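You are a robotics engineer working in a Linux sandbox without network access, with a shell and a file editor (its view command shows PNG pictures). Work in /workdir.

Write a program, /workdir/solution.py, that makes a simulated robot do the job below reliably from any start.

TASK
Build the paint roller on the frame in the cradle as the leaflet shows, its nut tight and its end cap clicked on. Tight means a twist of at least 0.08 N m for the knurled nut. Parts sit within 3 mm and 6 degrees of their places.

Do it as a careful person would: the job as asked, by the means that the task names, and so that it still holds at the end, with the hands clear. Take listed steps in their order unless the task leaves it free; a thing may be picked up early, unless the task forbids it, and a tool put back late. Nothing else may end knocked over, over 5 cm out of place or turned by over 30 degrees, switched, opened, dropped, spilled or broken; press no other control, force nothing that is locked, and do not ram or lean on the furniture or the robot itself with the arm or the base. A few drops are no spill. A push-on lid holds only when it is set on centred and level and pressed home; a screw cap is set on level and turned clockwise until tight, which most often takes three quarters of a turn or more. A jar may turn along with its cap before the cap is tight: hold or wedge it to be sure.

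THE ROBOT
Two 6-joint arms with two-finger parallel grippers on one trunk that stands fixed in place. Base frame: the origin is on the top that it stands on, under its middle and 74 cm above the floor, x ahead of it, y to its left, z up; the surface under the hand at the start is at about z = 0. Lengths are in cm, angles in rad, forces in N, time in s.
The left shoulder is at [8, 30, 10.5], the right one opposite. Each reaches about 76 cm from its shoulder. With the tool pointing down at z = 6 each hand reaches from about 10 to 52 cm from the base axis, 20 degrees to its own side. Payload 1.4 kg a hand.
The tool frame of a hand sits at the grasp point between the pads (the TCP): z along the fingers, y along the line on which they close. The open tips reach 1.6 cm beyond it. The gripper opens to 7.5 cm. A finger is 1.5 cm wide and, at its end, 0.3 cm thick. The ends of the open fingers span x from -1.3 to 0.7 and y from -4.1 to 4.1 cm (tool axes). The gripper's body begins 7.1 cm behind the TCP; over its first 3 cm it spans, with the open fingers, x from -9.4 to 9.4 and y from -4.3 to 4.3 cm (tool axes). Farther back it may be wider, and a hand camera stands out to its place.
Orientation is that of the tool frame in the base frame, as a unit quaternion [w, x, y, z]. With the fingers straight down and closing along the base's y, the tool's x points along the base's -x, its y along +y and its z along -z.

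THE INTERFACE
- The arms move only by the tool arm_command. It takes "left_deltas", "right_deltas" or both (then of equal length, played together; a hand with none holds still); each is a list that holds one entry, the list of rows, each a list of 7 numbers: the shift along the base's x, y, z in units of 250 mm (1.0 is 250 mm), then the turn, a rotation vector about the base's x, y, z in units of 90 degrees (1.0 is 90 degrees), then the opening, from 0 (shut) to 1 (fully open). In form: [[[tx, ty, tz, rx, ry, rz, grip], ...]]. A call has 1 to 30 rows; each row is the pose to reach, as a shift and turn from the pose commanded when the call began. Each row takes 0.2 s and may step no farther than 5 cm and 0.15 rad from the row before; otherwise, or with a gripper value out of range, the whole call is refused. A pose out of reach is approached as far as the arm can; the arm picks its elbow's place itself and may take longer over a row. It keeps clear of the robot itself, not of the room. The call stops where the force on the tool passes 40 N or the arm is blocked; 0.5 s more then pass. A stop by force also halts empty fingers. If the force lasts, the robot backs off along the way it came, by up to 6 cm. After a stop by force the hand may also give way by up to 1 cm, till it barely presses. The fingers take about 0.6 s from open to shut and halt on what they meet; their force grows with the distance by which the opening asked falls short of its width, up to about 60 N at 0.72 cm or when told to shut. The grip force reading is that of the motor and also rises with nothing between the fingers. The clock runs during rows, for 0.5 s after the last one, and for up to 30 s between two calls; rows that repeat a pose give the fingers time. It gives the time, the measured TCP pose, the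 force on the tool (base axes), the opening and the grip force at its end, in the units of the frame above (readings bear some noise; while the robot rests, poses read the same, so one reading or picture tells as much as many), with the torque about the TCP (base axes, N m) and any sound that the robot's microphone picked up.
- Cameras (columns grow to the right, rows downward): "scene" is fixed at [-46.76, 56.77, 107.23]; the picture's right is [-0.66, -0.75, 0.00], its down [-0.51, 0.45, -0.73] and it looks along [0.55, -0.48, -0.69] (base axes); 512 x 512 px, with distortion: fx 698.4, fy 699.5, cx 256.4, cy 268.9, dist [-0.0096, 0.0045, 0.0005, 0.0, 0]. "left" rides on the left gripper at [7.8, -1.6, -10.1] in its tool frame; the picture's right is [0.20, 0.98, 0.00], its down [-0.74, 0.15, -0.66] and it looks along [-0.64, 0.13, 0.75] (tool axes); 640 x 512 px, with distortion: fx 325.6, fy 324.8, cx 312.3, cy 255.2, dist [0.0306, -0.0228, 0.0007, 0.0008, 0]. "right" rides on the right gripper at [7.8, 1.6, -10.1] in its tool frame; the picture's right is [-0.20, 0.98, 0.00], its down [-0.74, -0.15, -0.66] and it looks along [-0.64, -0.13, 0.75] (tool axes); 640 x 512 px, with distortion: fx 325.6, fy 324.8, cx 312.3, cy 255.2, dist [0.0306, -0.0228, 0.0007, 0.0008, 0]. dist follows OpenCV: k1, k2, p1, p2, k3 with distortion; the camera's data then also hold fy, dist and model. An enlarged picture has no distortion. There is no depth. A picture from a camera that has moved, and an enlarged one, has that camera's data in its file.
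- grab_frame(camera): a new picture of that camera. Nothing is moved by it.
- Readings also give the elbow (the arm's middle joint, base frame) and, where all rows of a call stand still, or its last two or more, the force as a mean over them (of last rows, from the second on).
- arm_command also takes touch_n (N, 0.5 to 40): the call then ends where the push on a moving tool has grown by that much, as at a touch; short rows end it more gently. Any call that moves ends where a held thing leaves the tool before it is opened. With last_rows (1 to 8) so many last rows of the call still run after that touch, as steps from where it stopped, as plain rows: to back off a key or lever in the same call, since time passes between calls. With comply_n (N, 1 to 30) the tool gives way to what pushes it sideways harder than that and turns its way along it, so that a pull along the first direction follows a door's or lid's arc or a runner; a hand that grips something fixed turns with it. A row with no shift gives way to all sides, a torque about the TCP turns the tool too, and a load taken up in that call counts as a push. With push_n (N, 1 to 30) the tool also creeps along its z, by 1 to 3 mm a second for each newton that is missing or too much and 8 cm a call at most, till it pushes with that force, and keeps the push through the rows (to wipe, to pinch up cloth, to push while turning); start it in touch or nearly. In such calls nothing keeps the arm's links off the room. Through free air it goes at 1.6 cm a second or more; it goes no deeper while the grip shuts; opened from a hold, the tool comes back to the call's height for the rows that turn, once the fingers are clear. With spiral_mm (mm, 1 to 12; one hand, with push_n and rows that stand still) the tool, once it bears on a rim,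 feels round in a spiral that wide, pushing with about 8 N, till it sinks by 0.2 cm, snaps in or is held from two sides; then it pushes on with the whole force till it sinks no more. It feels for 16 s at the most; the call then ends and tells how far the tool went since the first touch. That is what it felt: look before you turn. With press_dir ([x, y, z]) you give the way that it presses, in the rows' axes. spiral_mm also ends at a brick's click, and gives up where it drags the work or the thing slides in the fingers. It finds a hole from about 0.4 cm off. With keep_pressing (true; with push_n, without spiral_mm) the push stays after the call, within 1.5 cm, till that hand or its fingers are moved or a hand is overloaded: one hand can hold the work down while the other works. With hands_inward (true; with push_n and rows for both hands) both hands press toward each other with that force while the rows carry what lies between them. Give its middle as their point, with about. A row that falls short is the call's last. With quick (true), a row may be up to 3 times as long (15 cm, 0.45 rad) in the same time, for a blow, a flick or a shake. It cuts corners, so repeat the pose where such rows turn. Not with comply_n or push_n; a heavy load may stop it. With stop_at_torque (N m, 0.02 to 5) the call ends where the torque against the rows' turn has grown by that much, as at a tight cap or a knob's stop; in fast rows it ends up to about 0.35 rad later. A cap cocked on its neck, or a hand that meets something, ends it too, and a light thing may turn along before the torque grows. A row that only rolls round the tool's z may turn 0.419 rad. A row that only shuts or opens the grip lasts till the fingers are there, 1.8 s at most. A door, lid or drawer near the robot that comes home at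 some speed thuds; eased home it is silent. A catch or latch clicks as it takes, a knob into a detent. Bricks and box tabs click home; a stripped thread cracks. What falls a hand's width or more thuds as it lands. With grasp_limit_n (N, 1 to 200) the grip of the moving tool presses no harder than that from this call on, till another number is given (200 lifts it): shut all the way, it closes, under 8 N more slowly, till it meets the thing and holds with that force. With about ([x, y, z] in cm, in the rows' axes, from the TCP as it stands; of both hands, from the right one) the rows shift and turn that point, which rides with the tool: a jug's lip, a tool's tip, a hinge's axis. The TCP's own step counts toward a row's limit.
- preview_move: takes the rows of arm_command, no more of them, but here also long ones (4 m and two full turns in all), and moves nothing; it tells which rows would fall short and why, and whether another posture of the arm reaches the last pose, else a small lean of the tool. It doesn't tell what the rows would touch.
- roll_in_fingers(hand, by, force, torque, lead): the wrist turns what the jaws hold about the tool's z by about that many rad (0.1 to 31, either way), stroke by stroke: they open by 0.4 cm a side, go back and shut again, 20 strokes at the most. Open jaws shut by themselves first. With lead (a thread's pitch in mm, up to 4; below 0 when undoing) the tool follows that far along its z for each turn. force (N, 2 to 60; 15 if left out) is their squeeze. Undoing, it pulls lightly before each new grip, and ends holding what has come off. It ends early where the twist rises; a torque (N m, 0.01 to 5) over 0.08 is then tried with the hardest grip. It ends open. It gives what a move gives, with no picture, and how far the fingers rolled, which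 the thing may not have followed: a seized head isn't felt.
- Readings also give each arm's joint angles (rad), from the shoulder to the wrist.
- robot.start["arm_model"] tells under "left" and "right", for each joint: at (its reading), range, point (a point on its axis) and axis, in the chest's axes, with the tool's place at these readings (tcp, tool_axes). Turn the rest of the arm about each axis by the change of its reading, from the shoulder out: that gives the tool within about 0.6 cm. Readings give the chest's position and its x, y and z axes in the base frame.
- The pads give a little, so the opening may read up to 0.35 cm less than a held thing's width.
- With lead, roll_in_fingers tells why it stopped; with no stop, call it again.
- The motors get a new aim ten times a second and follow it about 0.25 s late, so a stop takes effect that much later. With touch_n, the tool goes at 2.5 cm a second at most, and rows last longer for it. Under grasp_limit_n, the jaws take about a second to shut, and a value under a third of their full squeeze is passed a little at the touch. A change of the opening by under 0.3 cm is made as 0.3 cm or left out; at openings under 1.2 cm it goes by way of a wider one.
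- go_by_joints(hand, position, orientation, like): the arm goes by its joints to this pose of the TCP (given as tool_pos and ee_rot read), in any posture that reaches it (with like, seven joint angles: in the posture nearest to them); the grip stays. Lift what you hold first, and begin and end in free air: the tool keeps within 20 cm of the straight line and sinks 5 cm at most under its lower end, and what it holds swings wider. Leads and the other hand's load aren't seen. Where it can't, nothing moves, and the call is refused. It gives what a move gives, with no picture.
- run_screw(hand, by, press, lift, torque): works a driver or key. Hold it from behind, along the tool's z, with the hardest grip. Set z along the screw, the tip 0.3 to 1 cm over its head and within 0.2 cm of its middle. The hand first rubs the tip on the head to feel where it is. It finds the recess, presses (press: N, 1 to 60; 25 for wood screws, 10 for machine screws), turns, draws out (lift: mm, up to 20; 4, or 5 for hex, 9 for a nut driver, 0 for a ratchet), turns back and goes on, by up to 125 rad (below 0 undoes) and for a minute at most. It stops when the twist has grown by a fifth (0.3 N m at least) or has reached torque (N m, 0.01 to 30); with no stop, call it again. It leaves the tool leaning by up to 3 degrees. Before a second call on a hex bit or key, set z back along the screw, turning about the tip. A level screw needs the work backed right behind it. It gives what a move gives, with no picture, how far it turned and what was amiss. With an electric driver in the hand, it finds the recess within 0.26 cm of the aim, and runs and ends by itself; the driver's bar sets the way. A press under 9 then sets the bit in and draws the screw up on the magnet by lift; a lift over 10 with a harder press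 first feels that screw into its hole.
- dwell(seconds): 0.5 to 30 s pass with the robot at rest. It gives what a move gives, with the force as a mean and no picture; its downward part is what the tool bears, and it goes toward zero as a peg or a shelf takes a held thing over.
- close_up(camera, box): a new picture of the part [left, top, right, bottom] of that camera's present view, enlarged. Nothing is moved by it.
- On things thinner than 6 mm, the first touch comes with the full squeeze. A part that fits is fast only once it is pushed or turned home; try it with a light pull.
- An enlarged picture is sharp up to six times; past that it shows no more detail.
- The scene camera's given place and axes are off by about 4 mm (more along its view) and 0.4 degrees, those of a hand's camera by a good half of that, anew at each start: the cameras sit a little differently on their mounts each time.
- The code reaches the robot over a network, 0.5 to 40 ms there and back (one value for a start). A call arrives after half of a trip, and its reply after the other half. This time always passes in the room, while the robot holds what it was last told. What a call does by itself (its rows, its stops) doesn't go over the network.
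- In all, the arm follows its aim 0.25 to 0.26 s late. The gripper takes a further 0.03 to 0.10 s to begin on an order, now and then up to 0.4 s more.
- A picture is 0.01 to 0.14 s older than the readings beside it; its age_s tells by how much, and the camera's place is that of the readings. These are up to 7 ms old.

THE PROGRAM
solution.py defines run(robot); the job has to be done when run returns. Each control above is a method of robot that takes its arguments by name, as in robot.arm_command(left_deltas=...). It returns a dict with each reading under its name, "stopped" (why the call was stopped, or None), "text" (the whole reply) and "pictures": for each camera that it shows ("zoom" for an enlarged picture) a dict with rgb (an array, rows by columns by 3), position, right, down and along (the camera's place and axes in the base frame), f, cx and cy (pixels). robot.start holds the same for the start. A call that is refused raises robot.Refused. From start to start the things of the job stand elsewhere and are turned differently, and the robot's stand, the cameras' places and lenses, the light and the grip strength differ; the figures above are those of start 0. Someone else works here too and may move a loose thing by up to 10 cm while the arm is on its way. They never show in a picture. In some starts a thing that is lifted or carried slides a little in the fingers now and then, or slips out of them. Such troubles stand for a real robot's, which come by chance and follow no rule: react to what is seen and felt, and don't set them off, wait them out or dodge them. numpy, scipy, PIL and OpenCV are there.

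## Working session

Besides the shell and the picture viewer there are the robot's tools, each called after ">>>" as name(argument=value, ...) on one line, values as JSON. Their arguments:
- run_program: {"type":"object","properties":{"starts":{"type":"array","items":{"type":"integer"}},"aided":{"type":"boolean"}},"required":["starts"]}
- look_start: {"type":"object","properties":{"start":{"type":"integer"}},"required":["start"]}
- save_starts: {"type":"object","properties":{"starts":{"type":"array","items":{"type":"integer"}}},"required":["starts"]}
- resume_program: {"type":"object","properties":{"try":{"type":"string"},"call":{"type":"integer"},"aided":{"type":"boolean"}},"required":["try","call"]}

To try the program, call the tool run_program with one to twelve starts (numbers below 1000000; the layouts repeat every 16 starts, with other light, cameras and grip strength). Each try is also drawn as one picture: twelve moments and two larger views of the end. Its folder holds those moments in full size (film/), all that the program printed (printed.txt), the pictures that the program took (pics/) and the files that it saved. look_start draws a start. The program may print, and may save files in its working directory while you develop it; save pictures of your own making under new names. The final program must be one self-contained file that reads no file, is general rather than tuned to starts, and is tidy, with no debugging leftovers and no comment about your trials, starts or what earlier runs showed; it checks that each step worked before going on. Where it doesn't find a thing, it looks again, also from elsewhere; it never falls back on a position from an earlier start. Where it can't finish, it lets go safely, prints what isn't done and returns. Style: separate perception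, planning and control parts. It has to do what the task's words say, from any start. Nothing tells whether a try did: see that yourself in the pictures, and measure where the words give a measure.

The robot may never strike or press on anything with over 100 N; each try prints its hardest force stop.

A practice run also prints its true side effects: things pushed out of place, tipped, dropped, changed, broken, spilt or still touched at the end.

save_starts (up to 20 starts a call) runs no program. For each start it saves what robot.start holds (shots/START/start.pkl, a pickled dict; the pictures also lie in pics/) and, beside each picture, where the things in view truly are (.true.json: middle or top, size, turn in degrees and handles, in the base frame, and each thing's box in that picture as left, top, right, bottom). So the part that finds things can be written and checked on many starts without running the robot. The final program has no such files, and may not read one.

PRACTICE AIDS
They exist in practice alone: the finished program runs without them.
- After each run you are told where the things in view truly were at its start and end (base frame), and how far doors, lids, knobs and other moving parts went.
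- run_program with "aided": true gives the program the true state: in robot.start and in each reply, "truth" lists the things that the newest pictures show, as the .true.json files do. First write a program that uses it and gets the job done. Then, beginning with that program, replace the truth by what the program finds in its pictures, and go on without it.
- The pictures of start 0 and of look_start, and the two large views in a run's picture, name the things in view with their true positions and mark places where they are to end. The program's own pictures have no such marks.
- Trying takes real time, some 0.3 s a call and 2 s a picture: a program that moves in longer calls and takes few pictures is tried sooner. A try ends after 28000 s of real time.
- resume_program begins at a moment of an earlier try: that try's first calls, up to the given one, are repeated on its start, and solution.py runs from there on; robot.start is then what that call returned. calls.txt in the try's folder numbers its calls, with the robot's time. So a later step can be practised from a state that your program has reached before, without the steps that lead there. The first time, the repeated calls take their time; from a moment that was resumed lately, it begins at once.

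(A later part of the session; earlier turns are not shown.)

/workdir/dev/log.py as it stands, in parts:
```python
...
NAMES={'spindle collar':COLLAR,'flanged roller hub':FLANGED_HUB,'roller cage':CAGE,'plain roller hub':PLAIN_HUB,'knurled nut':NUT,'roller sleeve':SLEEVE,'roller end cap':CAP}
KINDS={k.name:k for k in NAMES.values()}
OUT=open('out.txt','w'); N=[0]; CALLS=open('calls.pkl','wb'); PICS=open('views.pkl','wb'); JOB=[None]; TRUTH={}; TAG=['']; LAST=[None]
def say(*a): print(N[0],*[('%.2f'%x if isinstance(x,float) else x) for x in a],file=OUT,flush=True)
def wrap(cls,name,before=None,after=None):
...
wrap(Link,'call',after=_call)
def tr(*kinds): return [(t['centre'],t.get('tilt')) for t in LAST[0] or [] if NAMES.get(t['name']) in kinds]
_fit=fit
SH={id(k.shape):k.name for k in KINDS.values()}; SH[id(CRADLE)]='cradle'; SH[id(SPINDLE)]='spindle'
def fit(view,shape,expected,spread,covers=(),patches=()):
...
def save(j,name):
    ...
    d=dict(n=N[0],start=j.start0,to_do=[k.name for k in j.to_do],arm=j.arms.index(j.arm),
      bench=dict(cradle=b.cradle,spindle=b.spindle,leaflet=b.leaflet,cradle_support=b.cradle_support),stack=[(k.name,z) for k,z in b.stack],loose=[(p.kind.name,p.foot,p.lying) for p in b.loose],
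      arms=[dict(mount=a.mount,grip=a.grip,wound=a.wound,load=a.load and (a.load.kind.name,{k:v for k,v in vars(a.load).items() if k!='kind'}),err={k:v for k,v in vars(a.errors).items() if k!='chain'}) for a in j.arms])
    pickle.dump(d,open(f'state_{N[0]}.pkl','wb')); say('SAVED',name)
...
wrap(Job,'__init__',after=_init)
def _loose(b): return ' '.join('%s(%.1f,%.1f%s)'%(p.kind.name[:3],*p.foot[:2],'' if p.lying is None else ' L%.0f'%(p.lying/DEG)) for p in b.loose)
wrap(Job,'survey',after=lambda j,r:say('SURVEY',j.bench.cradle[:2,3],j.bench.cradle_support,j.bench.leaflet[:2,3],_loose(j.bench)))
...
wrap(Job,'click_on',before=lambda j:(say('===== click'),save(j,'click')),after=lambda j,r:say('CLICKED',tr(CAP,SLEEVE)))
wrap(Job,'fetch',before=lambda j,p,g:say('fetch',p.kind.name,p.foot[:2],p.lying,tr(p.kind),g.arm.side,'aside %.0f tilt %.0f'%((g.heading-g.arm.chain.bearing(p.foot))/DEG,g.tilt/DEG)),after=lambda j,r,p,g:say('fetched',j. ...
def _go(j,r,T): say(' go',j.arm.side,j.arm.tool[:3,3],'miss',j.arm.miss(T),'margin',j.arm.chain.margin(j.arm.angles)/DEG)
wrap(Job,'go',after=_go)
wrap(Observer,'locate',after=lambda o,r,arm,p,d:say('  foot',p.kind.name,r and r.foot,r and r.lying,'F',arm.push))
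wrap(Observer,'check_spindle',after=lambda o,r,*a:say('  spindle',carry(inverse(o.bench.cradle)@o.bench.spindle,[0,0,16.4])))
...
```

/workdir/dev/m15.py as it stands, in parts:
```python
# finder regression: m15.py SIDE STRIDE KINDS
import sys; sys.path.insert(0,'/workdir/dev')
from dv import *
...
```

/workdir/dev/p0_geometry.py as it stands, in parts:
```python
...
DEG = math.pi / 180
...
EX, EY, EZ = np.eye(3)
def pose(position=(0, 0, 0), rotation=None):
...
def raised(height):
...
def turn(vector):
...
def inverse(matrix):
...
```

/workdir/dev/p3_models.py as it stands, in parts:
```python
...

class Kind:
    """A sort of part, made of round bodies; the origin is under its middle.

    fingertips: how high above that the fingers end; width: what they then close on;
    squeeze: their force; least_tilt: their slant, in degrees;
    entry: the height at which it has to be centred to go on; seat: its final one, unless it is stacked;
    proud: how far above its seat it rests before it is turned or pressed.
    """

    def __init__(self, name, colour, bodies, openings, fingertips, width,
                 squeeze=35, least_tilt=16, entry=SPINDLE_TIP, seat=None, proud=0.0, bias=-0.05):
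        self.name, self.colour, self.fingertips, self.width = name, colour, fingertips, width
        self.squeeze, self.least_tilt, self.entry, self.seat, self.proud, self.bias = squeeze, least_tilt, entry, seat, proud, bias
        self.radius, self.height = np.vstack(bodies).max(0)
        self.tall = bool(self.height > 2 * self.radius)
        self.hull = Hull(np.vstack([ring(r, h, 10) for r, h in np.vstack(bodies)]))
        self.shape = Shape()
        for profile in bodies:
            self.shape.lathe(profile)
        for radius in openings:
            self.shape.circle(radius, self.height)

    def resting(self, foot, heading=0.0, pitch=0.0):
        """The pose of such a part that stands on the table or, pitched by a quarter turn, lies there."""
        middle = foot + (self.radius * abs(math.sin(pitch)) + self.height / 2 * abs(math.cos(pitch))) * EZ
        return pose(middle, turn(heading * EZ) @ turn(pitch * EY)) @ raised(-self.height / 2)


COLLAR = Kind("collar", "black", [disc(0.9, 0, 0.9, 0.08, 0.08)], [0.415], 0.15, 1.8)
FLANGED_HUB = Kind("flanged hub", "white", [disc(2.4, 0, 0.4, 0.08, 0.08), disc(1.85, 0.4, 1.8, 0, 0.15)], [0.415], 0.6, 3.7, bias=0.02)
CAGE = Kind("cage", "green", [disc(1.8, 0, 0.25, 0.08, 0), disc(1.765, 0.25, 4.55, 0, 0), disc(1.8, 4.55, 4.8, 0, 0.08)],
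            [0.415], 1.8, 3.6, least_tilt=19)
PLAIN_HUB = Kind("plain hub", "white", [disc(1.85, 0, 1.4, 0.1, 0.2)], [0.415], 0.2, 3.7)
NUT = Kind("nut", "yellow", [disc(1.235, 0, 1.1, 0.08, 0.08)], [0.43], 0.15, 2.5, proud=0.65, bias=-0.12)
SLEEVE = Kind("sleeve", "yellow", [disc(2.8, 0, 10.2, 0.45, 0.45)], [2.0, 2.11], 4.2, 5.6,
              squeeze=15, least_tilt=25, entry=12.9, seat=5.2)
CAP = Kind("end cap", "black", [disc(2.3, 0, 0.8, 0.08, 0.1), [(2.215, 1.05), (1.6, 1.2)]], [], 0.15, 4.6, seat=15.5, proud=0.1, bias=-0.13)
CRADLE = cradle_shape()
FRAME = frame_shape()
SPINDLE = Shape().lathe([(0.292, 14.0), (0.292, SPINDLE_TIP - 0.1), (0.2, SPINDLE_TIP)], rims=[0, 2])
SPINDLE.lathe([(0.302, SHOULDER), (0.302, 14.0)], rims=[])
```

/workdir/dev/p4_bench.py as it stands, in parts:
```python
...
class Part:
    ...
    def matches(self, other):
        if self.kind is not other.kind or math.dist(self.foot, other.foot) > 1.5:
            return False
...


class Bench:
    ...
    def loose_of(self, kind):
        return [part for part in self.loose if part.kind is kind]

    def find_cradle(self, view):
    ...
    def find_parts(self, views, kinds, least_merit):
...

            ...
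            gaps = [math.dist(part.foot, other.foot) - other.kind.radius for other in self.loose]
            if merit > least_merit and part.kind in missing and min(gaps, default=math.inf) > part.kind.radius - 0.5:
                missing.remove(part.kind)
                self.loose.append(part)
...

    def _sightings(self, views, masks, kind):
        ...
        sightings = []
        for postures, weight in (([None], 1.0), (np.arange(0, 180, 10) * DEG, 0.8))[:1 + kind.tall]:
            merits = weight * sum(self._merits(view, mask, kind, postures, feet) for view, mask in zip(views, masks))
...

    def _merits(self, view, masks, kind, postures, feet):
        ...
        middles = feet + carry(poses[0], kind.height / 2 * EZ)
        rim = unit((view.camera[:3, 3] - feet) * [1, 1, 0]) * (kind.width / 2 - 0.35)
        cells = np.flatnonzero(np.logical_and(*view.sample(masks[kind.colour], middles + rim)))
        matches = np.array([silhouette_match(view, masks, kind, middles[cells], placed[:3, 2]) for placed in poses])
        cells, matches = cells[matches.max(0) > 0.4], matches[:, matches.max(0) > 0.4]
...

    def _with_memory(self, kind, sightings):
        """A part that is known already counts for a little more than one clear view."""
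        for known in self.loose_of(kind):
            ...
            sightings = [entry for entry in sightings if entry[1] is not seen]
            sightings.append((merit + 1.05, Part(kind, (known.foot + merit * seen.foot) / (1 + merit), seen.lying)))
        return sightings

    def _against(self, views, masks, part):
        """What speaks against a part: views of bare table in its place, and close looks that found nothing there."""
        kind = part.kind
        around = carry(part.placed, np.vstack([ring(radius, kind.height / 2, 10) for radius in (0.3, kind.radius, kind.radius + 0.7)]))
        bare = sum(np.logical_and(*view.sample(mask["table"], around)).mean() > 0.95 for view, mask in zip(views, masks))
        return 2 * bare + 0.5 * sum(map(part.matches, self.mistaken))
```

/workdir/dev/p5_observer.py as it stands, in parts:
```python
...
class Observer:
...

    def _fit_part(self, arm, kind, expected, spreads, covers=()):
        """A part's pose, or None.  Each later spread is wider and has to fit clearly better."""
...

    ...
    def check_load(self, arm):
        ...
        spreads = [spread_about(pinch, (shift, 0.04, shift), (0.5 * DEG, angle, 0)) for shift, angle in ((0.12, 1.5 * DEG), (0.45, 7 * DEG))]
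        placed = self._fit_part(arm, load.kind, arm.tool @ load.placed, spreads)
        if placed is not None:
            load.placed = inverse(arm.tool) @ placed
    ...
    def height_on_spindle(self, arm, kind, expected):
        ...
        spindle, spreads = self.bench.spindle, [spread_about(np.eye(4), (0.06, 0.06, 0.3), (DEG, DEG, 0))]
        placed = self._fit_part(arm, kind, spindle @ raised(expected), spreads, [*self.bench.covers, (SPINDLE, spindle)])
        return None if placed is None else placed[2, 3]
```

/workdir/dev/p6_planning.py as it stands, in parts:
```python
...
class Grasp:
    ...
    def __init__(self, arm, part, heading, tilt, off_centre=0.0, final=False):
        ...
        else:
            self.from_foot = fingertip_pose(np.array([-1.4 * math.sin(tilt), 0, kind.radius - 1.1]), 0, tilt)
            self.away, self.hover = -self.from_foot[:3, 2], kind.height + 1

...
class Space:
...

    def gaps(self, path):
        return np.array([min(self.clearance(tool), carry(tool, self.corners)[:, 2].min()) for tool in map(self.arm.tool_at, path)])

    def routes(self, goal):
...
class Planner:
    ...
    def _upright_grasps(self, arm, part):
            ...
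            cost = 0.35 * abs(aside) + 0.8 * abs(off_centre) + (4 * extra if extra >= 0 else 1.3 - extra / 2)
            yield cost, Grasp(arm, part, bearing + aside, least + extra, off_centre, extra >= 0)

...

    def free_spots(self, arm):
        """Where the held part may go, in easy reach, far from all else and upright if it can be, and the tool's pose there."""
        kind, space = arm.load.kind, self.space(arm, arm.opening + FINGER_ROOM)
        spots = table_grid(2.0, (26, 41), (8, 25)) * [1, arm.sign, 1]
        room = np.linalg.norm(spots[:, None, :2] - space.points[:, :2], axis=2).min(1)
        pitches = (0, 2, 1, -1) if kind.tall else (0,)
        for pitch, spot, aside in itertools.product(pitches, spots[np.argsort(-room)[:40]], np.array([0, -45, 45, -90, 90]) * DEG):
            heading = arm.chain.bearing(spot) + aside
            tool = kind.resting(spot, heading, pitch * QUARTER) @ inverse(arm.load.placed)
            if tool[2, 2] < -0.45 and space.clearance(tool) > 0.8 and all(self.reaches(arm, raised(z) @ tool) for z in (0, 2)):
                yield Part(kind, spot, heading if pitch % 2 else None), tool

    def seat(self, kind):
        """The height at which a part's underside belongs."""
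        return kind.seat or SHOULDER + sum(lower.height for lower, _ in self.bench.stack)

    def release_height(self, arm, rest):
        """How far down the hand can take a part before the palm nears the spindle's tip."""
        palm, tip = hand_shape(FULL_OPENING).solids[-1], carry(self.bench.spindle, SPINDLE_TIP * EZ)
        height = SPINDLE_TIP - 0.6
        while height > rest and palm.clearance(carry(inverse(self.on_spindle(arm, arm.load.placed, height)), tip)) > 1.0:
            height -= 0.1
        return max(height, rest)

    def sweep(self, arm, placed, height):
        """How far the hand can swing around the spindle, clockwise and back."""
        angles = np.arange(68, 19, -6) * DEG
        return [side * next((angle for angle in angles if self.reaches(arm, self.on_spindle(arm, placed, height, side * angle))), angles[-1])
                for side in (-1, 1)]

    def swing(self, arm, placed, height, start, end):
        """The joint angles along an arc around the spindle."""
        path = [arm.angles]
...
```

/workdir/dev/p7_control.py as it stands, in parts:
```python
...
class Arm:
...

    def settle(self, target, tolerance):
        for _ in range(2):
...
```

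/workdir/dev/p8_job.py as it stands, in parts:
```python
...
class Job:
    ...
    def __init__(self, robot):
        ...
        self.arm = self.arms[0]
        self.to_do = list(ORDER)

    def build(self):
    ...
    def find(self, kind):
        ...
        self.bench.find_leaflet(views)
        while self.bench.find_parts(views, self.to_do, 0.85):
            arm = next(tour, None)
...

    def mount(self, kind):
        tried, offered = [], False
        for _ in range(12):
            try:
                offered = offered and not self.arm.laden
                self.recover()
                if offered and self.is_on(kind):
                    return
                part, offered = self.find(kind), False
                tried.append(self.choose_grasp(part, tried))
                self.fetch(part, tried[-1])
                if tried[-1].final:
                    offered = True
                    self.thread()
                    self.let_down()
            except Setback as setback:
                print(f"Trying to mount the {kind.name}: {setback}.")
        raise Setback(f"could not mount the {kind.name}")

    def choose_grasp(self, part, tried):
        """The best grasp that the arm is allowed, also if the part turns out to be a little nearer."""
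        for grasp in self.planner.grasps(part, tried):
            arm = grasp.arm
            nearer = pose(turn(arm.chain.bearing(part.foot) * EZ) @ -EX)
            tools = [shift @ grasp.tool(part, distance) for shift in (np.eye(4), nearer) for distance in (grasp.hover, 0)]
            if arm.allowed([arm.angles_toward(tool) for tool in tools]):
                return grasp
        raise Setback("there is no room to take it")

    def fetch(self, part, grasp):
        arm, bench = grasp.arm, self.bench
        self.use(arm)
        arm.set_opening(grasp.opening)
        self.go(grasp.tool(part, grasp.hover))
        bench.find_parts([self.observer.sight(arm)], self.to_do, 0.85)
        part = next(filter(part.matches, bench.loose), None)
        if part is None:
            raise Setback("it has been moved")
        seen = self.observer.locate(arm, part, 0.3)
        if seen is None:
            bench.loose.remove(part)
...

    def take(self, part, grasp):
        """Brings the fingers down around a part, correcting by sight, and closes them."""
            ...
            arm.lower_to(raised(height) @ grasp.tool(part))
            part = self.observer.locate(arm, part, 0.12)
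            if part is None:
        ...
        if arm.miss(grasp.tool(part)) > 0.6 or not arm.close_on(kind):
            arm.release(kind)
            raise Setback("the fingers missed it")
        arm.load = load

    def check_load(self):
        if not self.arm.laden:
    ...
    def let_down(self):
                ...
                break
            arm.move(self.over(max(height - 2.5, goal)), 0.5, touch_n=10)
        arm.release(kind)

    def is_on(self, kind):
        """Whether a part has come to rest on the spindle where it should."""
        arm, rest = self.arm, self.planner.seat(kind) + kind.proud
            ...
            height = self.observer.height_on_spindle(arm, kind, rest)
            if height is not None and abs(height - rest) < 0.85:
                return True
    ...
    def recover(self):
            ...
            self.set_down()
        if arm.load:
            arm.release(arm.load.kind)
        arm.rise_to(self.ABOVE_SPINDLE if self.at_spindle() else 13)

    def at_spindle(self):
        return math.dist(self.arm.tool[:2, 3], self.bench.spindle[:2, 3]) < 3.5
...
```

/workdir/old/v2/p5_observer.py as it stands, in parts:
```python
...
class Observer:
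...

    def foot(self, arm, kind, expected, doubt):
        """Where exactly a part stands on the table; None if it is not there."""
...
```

View /tmp/a.png

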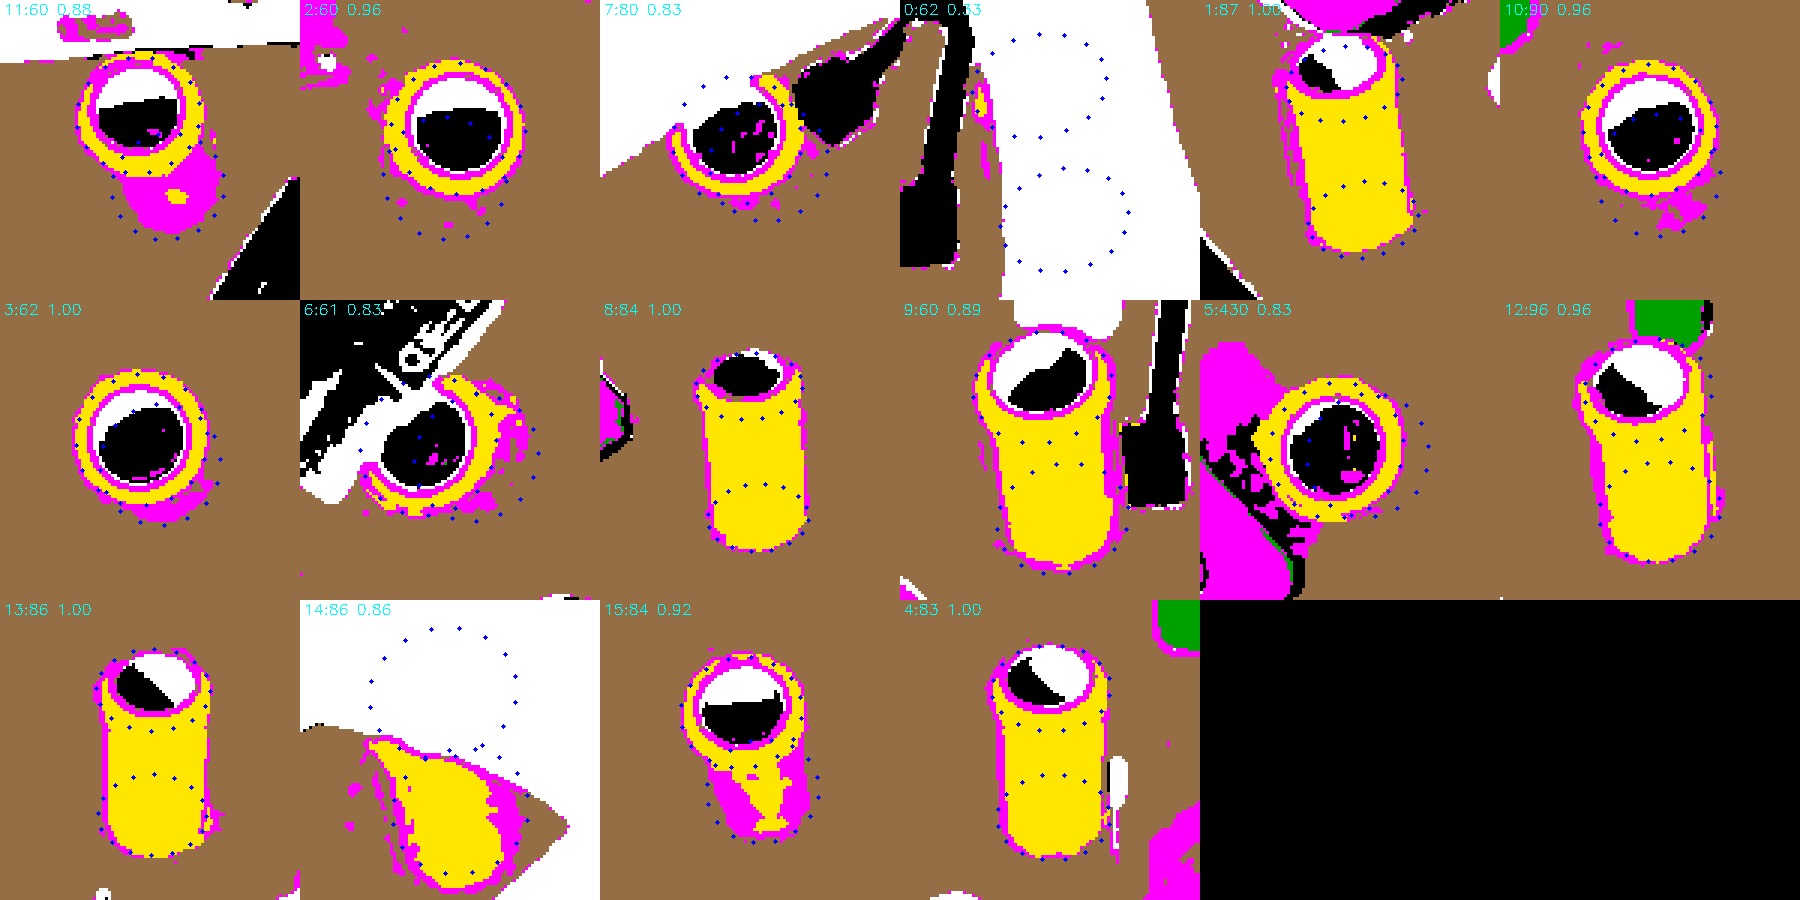

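```bash
cd /workdir && cat > /tmp/e3.py <<'EOF'
import sys; sys.path.insert(0,'/workdir/dev')
from sub import *
between('p3_models.py','class Kind:','CRADLE = cradle_shape()','''class Kind:
    """A sort of part, made of round bodies; the origin is under its middle.

    openings: the radii of the circles in its top;
    fingertips: how high above the origin the fingers end; width: what they then close on;
    squeeze: their force; least_tilt: their slant, in degrees;
    entry: the height at which it has to be centred to go on; bias: how far outward it is then aimed;
    seat: its final height, unless it is stacked; proud: how far above that it rests until it is turned or pressed;
    reversible: either end may be on top; upright: the kind that this is, if it stands on its head.
    """

    def __init__(self, name, colour, bodies, openings, fingertips, width, squeeze=35, least_tilt=16,
                 entry=SPINDLE_TIP, bias=-0.05, seat=None, proud=0.0, reversible=True, upright=None):
        self.name, self.colour, self.fingertips, self.width = name, colour, fingertips, width
        self.squeeze, self.least_tilt, self.entry, self.bias = squeeze, least_tilt, entry, bias
        self.seat, self.proud, self.reversible, self.upright = seat, proud, reversible and not upright, upright or self
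        self.radius, self.height = np.vstack(bodies).max(0)
        self.tall = bool(self.height > 2 * self.radius)
        self.hull = Hull(np.vstack([ring(r, h, 10) for r, h in np.vstack(bodies)]))
        self.shape = Shape()
        for profile in bodies:
            self.shape.lathe(profile)
        for radius in openings:
            self.shape.circle(radius, self.height)

    def resting(self, foot, heading=0.0, pitch=0.0):
        """The pose of such a part on the table, pitched toward a heading; by a quarter turn it lies."""
        middle = foot + (self.radius * abs(math.sin(pitch)) + self.height / 2 * abs(math.cos(pitch))) * EZ
        return pose(middle, turn(heading * EZ) @ turn(pitch * EY)) @ raised(-self.height / 2)


COLLAR = Kind("collar", "black", [disc(0.9, 0, 0.9, 0.08, 0.08)], [0.415], 0.15, 1.8)
FLANGED_HUB = Kind("flanged hub", "white", [disc(2.4, 0, 0.4, 0.08, 0.08), disc(1.85, 0.4, 1.8, 0, 0.15)], [0.415], 0.6, 3.7,
                   bias=0.02, reversible=False)
CAGE = Kind("cage", "green", [disc(1.8, 0, 0.25, 0.08, 0), disc(1.765, 0.25, 4.55, 0, 0), disc(1.8, 4.55, 4.8, 0, 0.08)],
            [0.415], 1.8, 3.6, least_tilt=19)
PLAIN_HUB = Kind("plain hub", "white", [disc(1.85, 0, 1.4, 0.2, 0.2)], [0.415], 0.2, 3.7)
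NUT = Kind("nut", "yellow", [disc(1.235, 0, 1.1, 0.08, 0.08)], [0.43], 0.15, 2.5, bias=-0.12, proud=0.65)
SLEEVE = Kind("sleeve", "yellow", [disc(2.8, 0, 10.2, 0.45, 0.45)], [2.0, 2.11], 4.2, 5.6,
              squeeze=15, least_tilt=25, entry=12.9, seat=5.2)
CAP = Kind("end cap", "black", [disc(2.3, 0, 0.8, 0.08, 0.1), [(2.215, 1.05), (1.6, 1.2)]], [], 0.15, 4.6,
           bias=-0.13, seat=15.5, proud=0.1, reversible=False)
UPTURNED_HUB = Kind("flanged hub", "white", [disc(1.85, 0, 1.4, 0.15, 0), disc(2.4, 1.4, 1.8, 0.08, 0.08)], [0.415], 0.7, 4.8,
                    upright=FLANGED_HUB)
UPTURNED_CAP = Kind("end cap", "black", [[(1.6, 0), (2.215, 0.15)], disc(2.3, 0.4, 1.2, 0.1, 0.08)], [0.415], 0.15, 4.6, upright=CAP)
LOOK_ALIKES = [(FLANGED_HUB, UPTURNED_HUB, PLAIN_HUB), (CAP, UPTURNED_CAP)]
''')
sub('p4_bench.py',
("if self.kind is not other.kind or math.dist","if self.kind.upright is not other.kind.upright or math.dist"),
("return [part for part in self.loose if part.kind is kind]\n",'''return [part for part in self.loose if part.kind.upright is kind]

    def correct(self, part, seen):
        """Takes in what a close look at a part has shown there: some part, or None."""
        self.loose.remove(part)
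        if seen is None or not seen.matches(part):
            self.mistaken.append(part)
        if seen is not None:
            if seen.kind.upright is not part.kind.upright:
                self.loose = [other for other in self.loose if other.kind.upright is not seen.kind.upright]
            self.loose.append(Part(seen.kind, seen.foot * [1, 1, 0], seen.lying))
'''),
("if merit > least_merit and part.kind in missing and","if merit > least_merit and part.kind.upright in missing and"),
("missing.remove(part.kind)","missing.remove(part.kind.upright)"),
("(np.arange(0, 180, 10) * DEG, 0.8))[:1 + kind.tall]:","(np.arange(0, 180, 10 if kind.tall else 20) * DEG, 0.8))[:1 + kind.reversible]:"),
('''        rim = unit((view.camera[:3, 3] - feet) * [1, 1, 0]) * (kind.width / 2 - 0.35)
        cells = np.flatnonzero(np.logical_and(*view.sample(masks[kind.colour], middles + rim)))
''','''        rim = unit((view.camera[:3, 3] - feet) * [1, 1, 0]) * (kind.width / 2 - 0.3)
        probes = [middles + rim, middles + rim + (kind.height / 2 - 0.2) * EZ] if postures[0] is None else [middles]
        cells = np.flatnonzero(np.logical_and(*view.sample(masks[kind.colour], np.array(probes))).any(0))
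'''),
('''"""A part that is known already counts for a little more than one clear view."""''','''"""A part that is known already counts for almost as much as one clear view."""'''),
("sightings.append((merit + 1.05, Part(kind, (known.foot","sightings.append((merit + 0.9, Part(known.kind, (known.foot"))
between('p4_bench.py','    def _against(',None,'''    def _against(self, views, masks, part):
        """What speaks against a part: views of bare table in its place, and close looks that found nothing there."""
        kind = part.kind
        heights = [kind.height] if part.lying is None else np.array([0.15, 0.5, 0.85]) * kind.height
        face = carry(part.placed, np.vstack([ring(share * kind.width / 2, z, 10) for share in (0.4, 0.8) for z in heights]))
        faces = face + np.vstack([np.zeros(3), ring(0.4, 0, 6), ring(0.9, 0, 10)])[:, None]
        bare = np.array([np.logical_and(*view.sample(mask["table"], faces)).mean(1).min() for view, mask in zip(views, masks)])
        return np.clip(4 * (bare - 0.3), 0, 2).sum() + 0.5 * sum(map(part.matches, self.mistaken))
''')
between('p5_observer.py','    def _fit_part(','    def check_load','''    def _close_up(self, arm, kind, placed):
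        return self.picture(arm, carry(placed, kind.height / 2 * EZ), 1.25 * max(kind.height, 2 * kind.radius) + 2)

    def _fit_part(self, view, kind, expected, spreads, covers=()):
        """A part's pose, or None, and its support.  Each later spread is wider and has to fit clearly better."""
        fits = [fit(view, kind.shape, expected, spread, covers) for spread in spreads]
        placed, support = fits[np.argmax([support - 0.06 * rank for rank, (_, support) in enumerate(fits)])]
        return placed if support > self.FOUND else None, support

    def _on_table(self, view, part, doubts):
        """The part as it exactly stands or lies, or None, and its support."""
        site, swing = inverse(part.placed) @ pose(part.foot), 0 if part.lying is None else 20 * DEG
        spreads = [spread_about(site, (shift, shift, min(shift, 0.3)), (0.3 * DEG, 0.3 * DEG, swing * shift)) for shift in doubts]
        placed, support = self._fit_part(view, part.kind, part.placed, spreads, [(CRADLE, self.bench.cradle), *self.bench.covers])
        if placed is None:
            return None, support
        return Part(part.kind, (placed @ site)[:3, 3], None if part.lying is None else math.atan2(placed[1, 2], placed[0, 2])), support

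    def identify(self, arm, part):
        """What a close look shows in a part's place: that part, one that looks like it, or None."""
        view = self._close_up(arm, part.kind, part.placed)
        best, most = self._on_table(view, part, (0.3, 0.75))
        kinds = next((group for group in LOOK_ALIKES if part.kind in group), [part.kind])
        others = [Part(kind, part.foot) for kind in kinds if kind is not part.kind or part.lying is not None]
        if part.kind.reversible and most < 0.65:
            others += [Part(part.kind, part.foot, heading) for heading in np.arange(0, 180, 30) * DEG]
        most += 0.05
        for other in others:
            seen, support = self._on_table(view, other, (0.6,))
            if support > most:
                best, most = seen, support
        return best

    def locate(self, arm, part):
        """The part as it is seen from close by; None if it has gone."""
        return self._on_table(self._close_up(arm, part.kind, part.placed), part, (0.12, 0.3))[0]

    def offered(self, arm, kind, expected, doubt, giver):
        """The pose of a part that the other hand holds out; None if it is not there."""
        spreads = [spread_about(raised(kind.height / 2), doubt, (5 * DEG * doubt, 5 * DEG * doubt, 0))]
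        return self._fit_part(self._close_up(arm, kind, expected), kind, expected, spreads)[0]

''')
sub('p5_observer.py',
("        placed = self._fit_part(arm, load.kind, arm.tool @ load.placed, spreads)\n","        expected = arm.tool @ load.placed\n        placed = self._fit_part(self._close_up(arm, load.kind, expected), load.kind, expected, spreads)[0]\n"),
("        placed = self._fit_part(arm, kind, spindle @ raised(expected), spreads, [*self.bench.covers, (SPINDLE, spindle)])\n",
 "        view = self._close_up(arm, kind, spindle @ raised(expected))\n        placed = self._fit_part(view, kind, spindle @ raised(expected), spreads, [*self.bench.covers, (SPINDLE, spindle)])[0]\n"),
("expected, doubt, giver)","expected, doubt)"))
sub('p6_planning.py',
("fingertip_pose(np.array([-1.4 * math.sin(tilt), 0, kind.radius - 1.1]), 0, tilt)","fingertip_pose(np.array([-1.4 * kind.tall * math.sin(tilt), 0, max(kind.radius - 1.1, 0.2)]), 0, tilt)"),
("-self.from_foot[:3, 2], kind.height + 1","-self.from_foot[:3, 2], max(kind.height, 2 * kind.radius) + 1.5"),
("least + extra, off_centre, extra >= 0)","least + extra, off_centre, extra >= 0 and part.kind.upright is part.kind)"),
('''    def gaps(self, path):
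        return np.array([min(self.clearance(tool), carry(tool, self.corners)[:, 2].min()) for tool in map(self.arm.tool_at, path)])
''','''    def lowest(self, tool):
        return carry(tool, self.corners)[:, 2].min()

    def gaps(self, path):
        return np.array([min(self.clearance(tool), self.lowest(tool)) for tool in map(self.arm.tool_at, path)])
'''))
between('p6_planning.py','    def free_spots','    def seat(','''    def free_spots(self, arm):
        """Where the held part may go, in easy reach and far from all else, and the tool's pose there.

        It stands if it can; failing that, a flat part leans so that it settles on its face, and a tall one lies.
        """
        kind, space = arm.load.kind, self.space(arm, arm.opening + FINGER_ROOM)
        spots = table_grid(2.0, (26, 41), (8, 25)) * [1, arm.sign, 1]
        room = np.linalg.norm(spots[:, None, :2] - space.points[:, :2], axis=2).min(1)
        for lean, end in itertools.product((0, 90) if kind.tall else (0, 20, -20, 40, -40), (0, 180)[:1 + kind.reversible]):
            for spot, aside in itertools.product(spots[np.argsort(-room)[:40]], np.array([0, -45, 45, -90, 90]) * DEG):
                heading = arm.chain.bearing(spot) + aside
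                tool = kind.resting(spot, heading, (lean + end) * DEG) @ inverse(arm.load.placed)
                tool = raised(-space.lowest(tool)) @ tool
                if tool[2, 2] < -0.45 and space.clearance(tool) > 0.8 and all(self.reaches(arm, raised(z) @ tool) for z in (0, 2)):
                    yield Part(kind, spot, heading if lean == 90 else None), tool

    def handover(self, giver, taker):
        """The pose in the air at which one hand best holds out a part and the other takes it, crosswise, by its other end."""
        kind = giver.load.kind.upright
        held = giver.load.placed @ pose(kind.height * EZ, turn(math.pi * EY))
        best = (5 * DEG, None)
        for heading, tilt, roll, cross in itertools.product((60, 90), (75, 95, 115), (-60, -30, 0, 30, 60), (-90, 90)):
            axes = tool_axes(-giver.sign * heading * DEG, tilt * DEG) @ turn(roll * DEG * EZ)
            tool = pose(carry(self.bench.cradle, (7, 0, 29)), axes)
            placed = tool @ held @ pose(rotation=turn(cross * DEG * EZ))
            poses = [(giver, tool), *((taker, placed @ raised(back) @ inverse(hold(kind, 16 * DEG))) for back in (0, 7))]
            margin = min(arm.chain.margin(arm.angles_for(target)) for arm, target in poses)
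            if margin > best[0]:
                best = margin, (tool, placed)
        return best[1]

''')
sub('p8_job.py',
("self.bench.find_parts(views, self.to_do, 0.85)","self.bench.find_parts(views, self.to_do, 0.7)"),
("[self.observer.sight(arm)], self.to_do, 0.85)","[self.observer.sight(arm)], self.to_do, 0.7)"),
("part = self.observer.locate(arm, part, 0.12)","part = self.observer.locate(arm, part)"),
("abs(height - rest) < 0.85","-0.5 < height - rest < 0.9"),
("        self.to_do = list(ORDER)\n","        self.to_do, self.left_at_spindle = list(ORDER), False\n"),
("        arm.release(kind)\n\n    def is_on","\n    def is_on"),
("        if arm.load:\n            arm.release(arm.load.kind)\n","        if arm.load:\n            self.let_go()\n"),
("    def at_spindle(self):",'''    def let_go(self):
        self.left_at_spindle = self.at_spindle()
        self.arm.release(self.arm.load.kind)

    def at_spindle(self):'''))
between('p8_job.py','    def mount(','    def take(self','''    def mount(self, kind):
        tried = []
        for _ in range(12):
            try:
                self.recover()
                if self.left_at_spindle and self.is_on(kind):
                    return
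                part = self.find(kind)
                tried.append(self.choose_grasp(part, tried))
                self.fetch(part, tried[-1])
                if part.kind is not kind:
                    self.turn_over()
                elif tried[-1].final:
                    self.thread()
                    self.let_down()
            except Setback as setback:
                print(f"Trying to mount the {kind.name}: {setback}.")
        raise Setback(f"could not mount the {kind.name}")

    def choose_grasp(self, part, tried):
        """The best grasp that the arm is allowed, also if the part turns out to be a little nearer."""
        refused = []
        for grasp in self.planner.grasps(part, tried):
            arm, slant = grasp.arm, (grasp.arm, grasp.heading, grasp.tilt)
            nearer = pose(turn(arm.chain.bearing(part.foot) * EZ) @ -EX)
            tools = [shift @ grasp.tool(part, distance) for shift in (np.eye(4), nearer) for distance in (grasp.hover, 0)]
            if slant not in refused and arm.allowed([arm.angles_toward(tool) for tool in tools]):
                return grasp
            refused.append(slant)
        raise Setback("there is no room to take it")

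    def fetch(self, part, grasp):
        arm, bench, kind = grasp.arm, self.bench, part.kind
        self.use(arm)
        arm.set_opening(grasp.opening)
        self.go(grasp.tool(part, grasp.hover))
        bench.find_parts([self.observer.sight(arm)], self.to_do, 0.7)
        part = next(filter(part.matches, bench.loose), None)
        if part is None:
            raise Setback("it has been moved")
        seen = self.observer.identify(arm, part)
        bench.correct(part, seen)
        if seen is None or seen.kind is not kind or (seen.lying is None) != (part.lying is None):
            raise Setback("it is not as it seemed to be")
        part = bench.loose[-1]
        if self.planner.grasp_clearance(self.planner.space(arm, grasp.opening, part), grasp, seen) < 0.1:
            raise Setback("something is in the way")
        self.take(seen, grasp)
        bench.loose.remove(part)
        arm.move(raised(3) @ arm.tool)
        self.check_load()

''')
sub('p8_job.py',
('''            arm.move(self.over(max(height - 2.5, goal)), 0.5, touch_n=10)
''','''            arm.move(self.over(max(height - 2.5, goal)), 0.5, touch_n=10)
        self.let_go()
'''),
('''            if height is not None and -0.5 < height - rest < 0.9:
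                return True
        return False
''','''            found = height is not None and -0.5 < height - rest < 0.9
            if found:
                break
        self.left_at_spindle = False
        return found
'''),
('''    def check_load(self):''','''    def turn_over(self):
        """The other hand takes a part that was upside down by its other end."""
        giver, taker = sorted(self.arms, key=lambda arm: arm is not self.arm)
        kind, plan = giver.load.kind.upright, self.planner.handover(giver, taker)
        if plan is None:
            raise Setback("the hands find no way to turn it over")
        (tool, placed), grip = plan, inverse(hold(kind, 16 * DEG))
        self.go(tool)
        self.check_load()
        self.arm = taker
        try:
            taker.set_opening(FULL_OPENING)
            self.go(placed @ raised(7) @ grip)
            for back, doubt in ((3, 1.0), (1.2, 0.4), (0, 0.2), (0, 0.2)):
                placed = self.observer.offered(taker, kind, placed, doubt)
                if placed is None:
                    raise Setback("it is not to be seen in the other hand")
                taker.move(placed @ raised(back) @ grip, 0.6)
            if not taker.close_on(kind):
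                raise Setback("the other hand missed it")
        except Setback:
            taker.release(kind)
            taker.back_off()
            self.use(giver)
            raise
        taker.load = Load(kind, inverse(grip))
        giver.release(giver.load.kind)
        giver.back_off()
        self.arm = giver
        self.use(taker)
        self.check_load()

    def check_load(self):'''))
sub('p7_control.py',('''    def settle(self''','''    def back_off(self):
        self.move(self.tool @ raised(-9))

    def settle(self'''))
sub('log.py',
("KINDS={k.name:k for k in NAMES.values()}","KINDS={k.name:k for k in NAMES.values()}; KINDS.update({'up hub':UPTURNED_HUB,'up cap':UPTURNED_CAP}); KN={k:n for n,k in KINDS.items()}"),
("SH={id(k.shape):k.name for k in KINDS.values()}","SH={id(k.shape):n for n,k in KINDS.items()}"),
("loose=[(p.kind.name,p.foot,p.lying)","loose=[(KN[p.kind],p.foot,p.lying)"),("a.load and (a.load.kind.name,","a.load and (KN[a.load.kind],"),
("in kinds]","in [k.upright for k in kinds]]"),("(p.kind.name[:3],*p.foot","(KN[p.kind][:3],*p.foot"),("say('fetch',p.kind.name,","say('fetch',KN[p.kind],"),
("wrap(Observer,'locate',after=lambda o,r,arm,p,d:say('  foot',p.kind.name,r and r.foot,r and r.lying,'F',arm.push))",
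 "for _n in ('locate','identify'): wrap(Observer,_n,after=lambda o,r,arm,p:say('  foot',r and KN[r.kind],r and r.foot,r and r.lying,'F',arm.push))\nwrap(Observer,'offered',after=lambda o,r,arm,k,e,d:say('  offered',r is not None and (inverse(arm.tool)@r)[:3,3],'F',arm._reading('ft_force'),tr(k))); wrap(Job,'turn_over',before=lambda j:save(j,'turn'))"))
EOF
python3 /tmp/e3.py && python3 dev/build.py log.py && (python3 dev/m15.py scene 2 & python3 dev/m15.py hand 4 > /tmp/h.txt; wait; cat /tmp/h.txt)
```

```text
1888 lines
collar 91 hist [18  0  2  5 15 51] false 0.73 025_start9:30(31,14) 0.60 028_start1:43(26,10) 0.49 025_start9:523(30,14L) n>.6: 2 against 0 []
flanged hub 34 hist [ 5  0  0  0  1 28] false 0.76 028_start2:157(29,-7) 0.76 022_start2:28(29,-7) 0.70 028_start2:40(29,-7) n>.6: 4 against 0 []
cage 45 hist [ 2  0  3  1  2 37] false 0.79 025_start1:28(41,6) 0.67 025_start1:87(41,6) 0.67 025_start1:151(41,6) n>.6: 3 against 0 []
plain hub 53 hist [ 6  0  1  4  5 37] false 0.53 028_start12:150(18,12L) 0.52 022_start2:373(24,-33) 0.50 028_start12:505(18,12L) n>.6: 0 against 0 []
nut 76 hist [26  1  0  0  4 45] false 0.29 028_start15:125(39,12) 0.26 025_start6:28(19,22) n>.6: 0 against 0 []
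sleeve 93 hist [12  0  0  9 19 53] false 0.58 025_start9:94(52,11) 0.58 025_start9:471(52,11) 0.58 025_start9:264(52,11) n>.6: 0 against 0 []
end cap 102 hist [13  2  8  8  8 63] false 0.72 028_start1:551(29,-23) 0.72 028_start1:43(30,-21) 0.72 028_start1:133(30,-21) n>.6: 5 against 0 []
0.95 s/view
collar 125 hist [59  1  9  3  7 46] false 0.74 028_start15:366(52,26L) 0.74 028_start13:196(47,32L) 0.65 028_start15:259(52,26L) n>.6: 3 against 0 []
flanged hub 56 hist [22  1  6  3  3 21] false 0.51 028_start15:162(39,-6) 0.51 025_start6:130(29,-21) 0.45 028_start14:119(26,-11) n>.6: 0 against 0 []
cage 61 hist [36  1  0  0  3 21] false 0.93 028_start2:40(22,31) 0.93 025_start0:130(23,22) 0.86 028_start12:41(27,27) n>.6: 20 against 0 []
plain hub 66 hist [30  3  3  3  3 24] false 0.80 022_start11:28(34,16L) 0.74 028_start4:40(21,6L) 0.74 025_start10:28(32,13L) n>.6: 6 against 1 ['028_start2:40']
nut 75 hist [38  1  2  0 11 23] false 0.39 028_start12:101(37,-11L) 0.37 025_start3:99(42,-5L) 0.32 025_start8:28(42,22) n>.6: 0 against 1 ['028_start1:40']
sleeve 113 hist [86  0  2  2  7 16] false 0.70 025_start0:130(21,10) 0.65 025_start5:402(14,15) 0.63 028_start15:40(44,20L) n>.6: 4 against 0 []
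end cap 120 hist [76  1  1  3  6 33] false 0.26 028_start2:1193(12,-5) n>.6: 0 against 0 []
0.81 s/view
```

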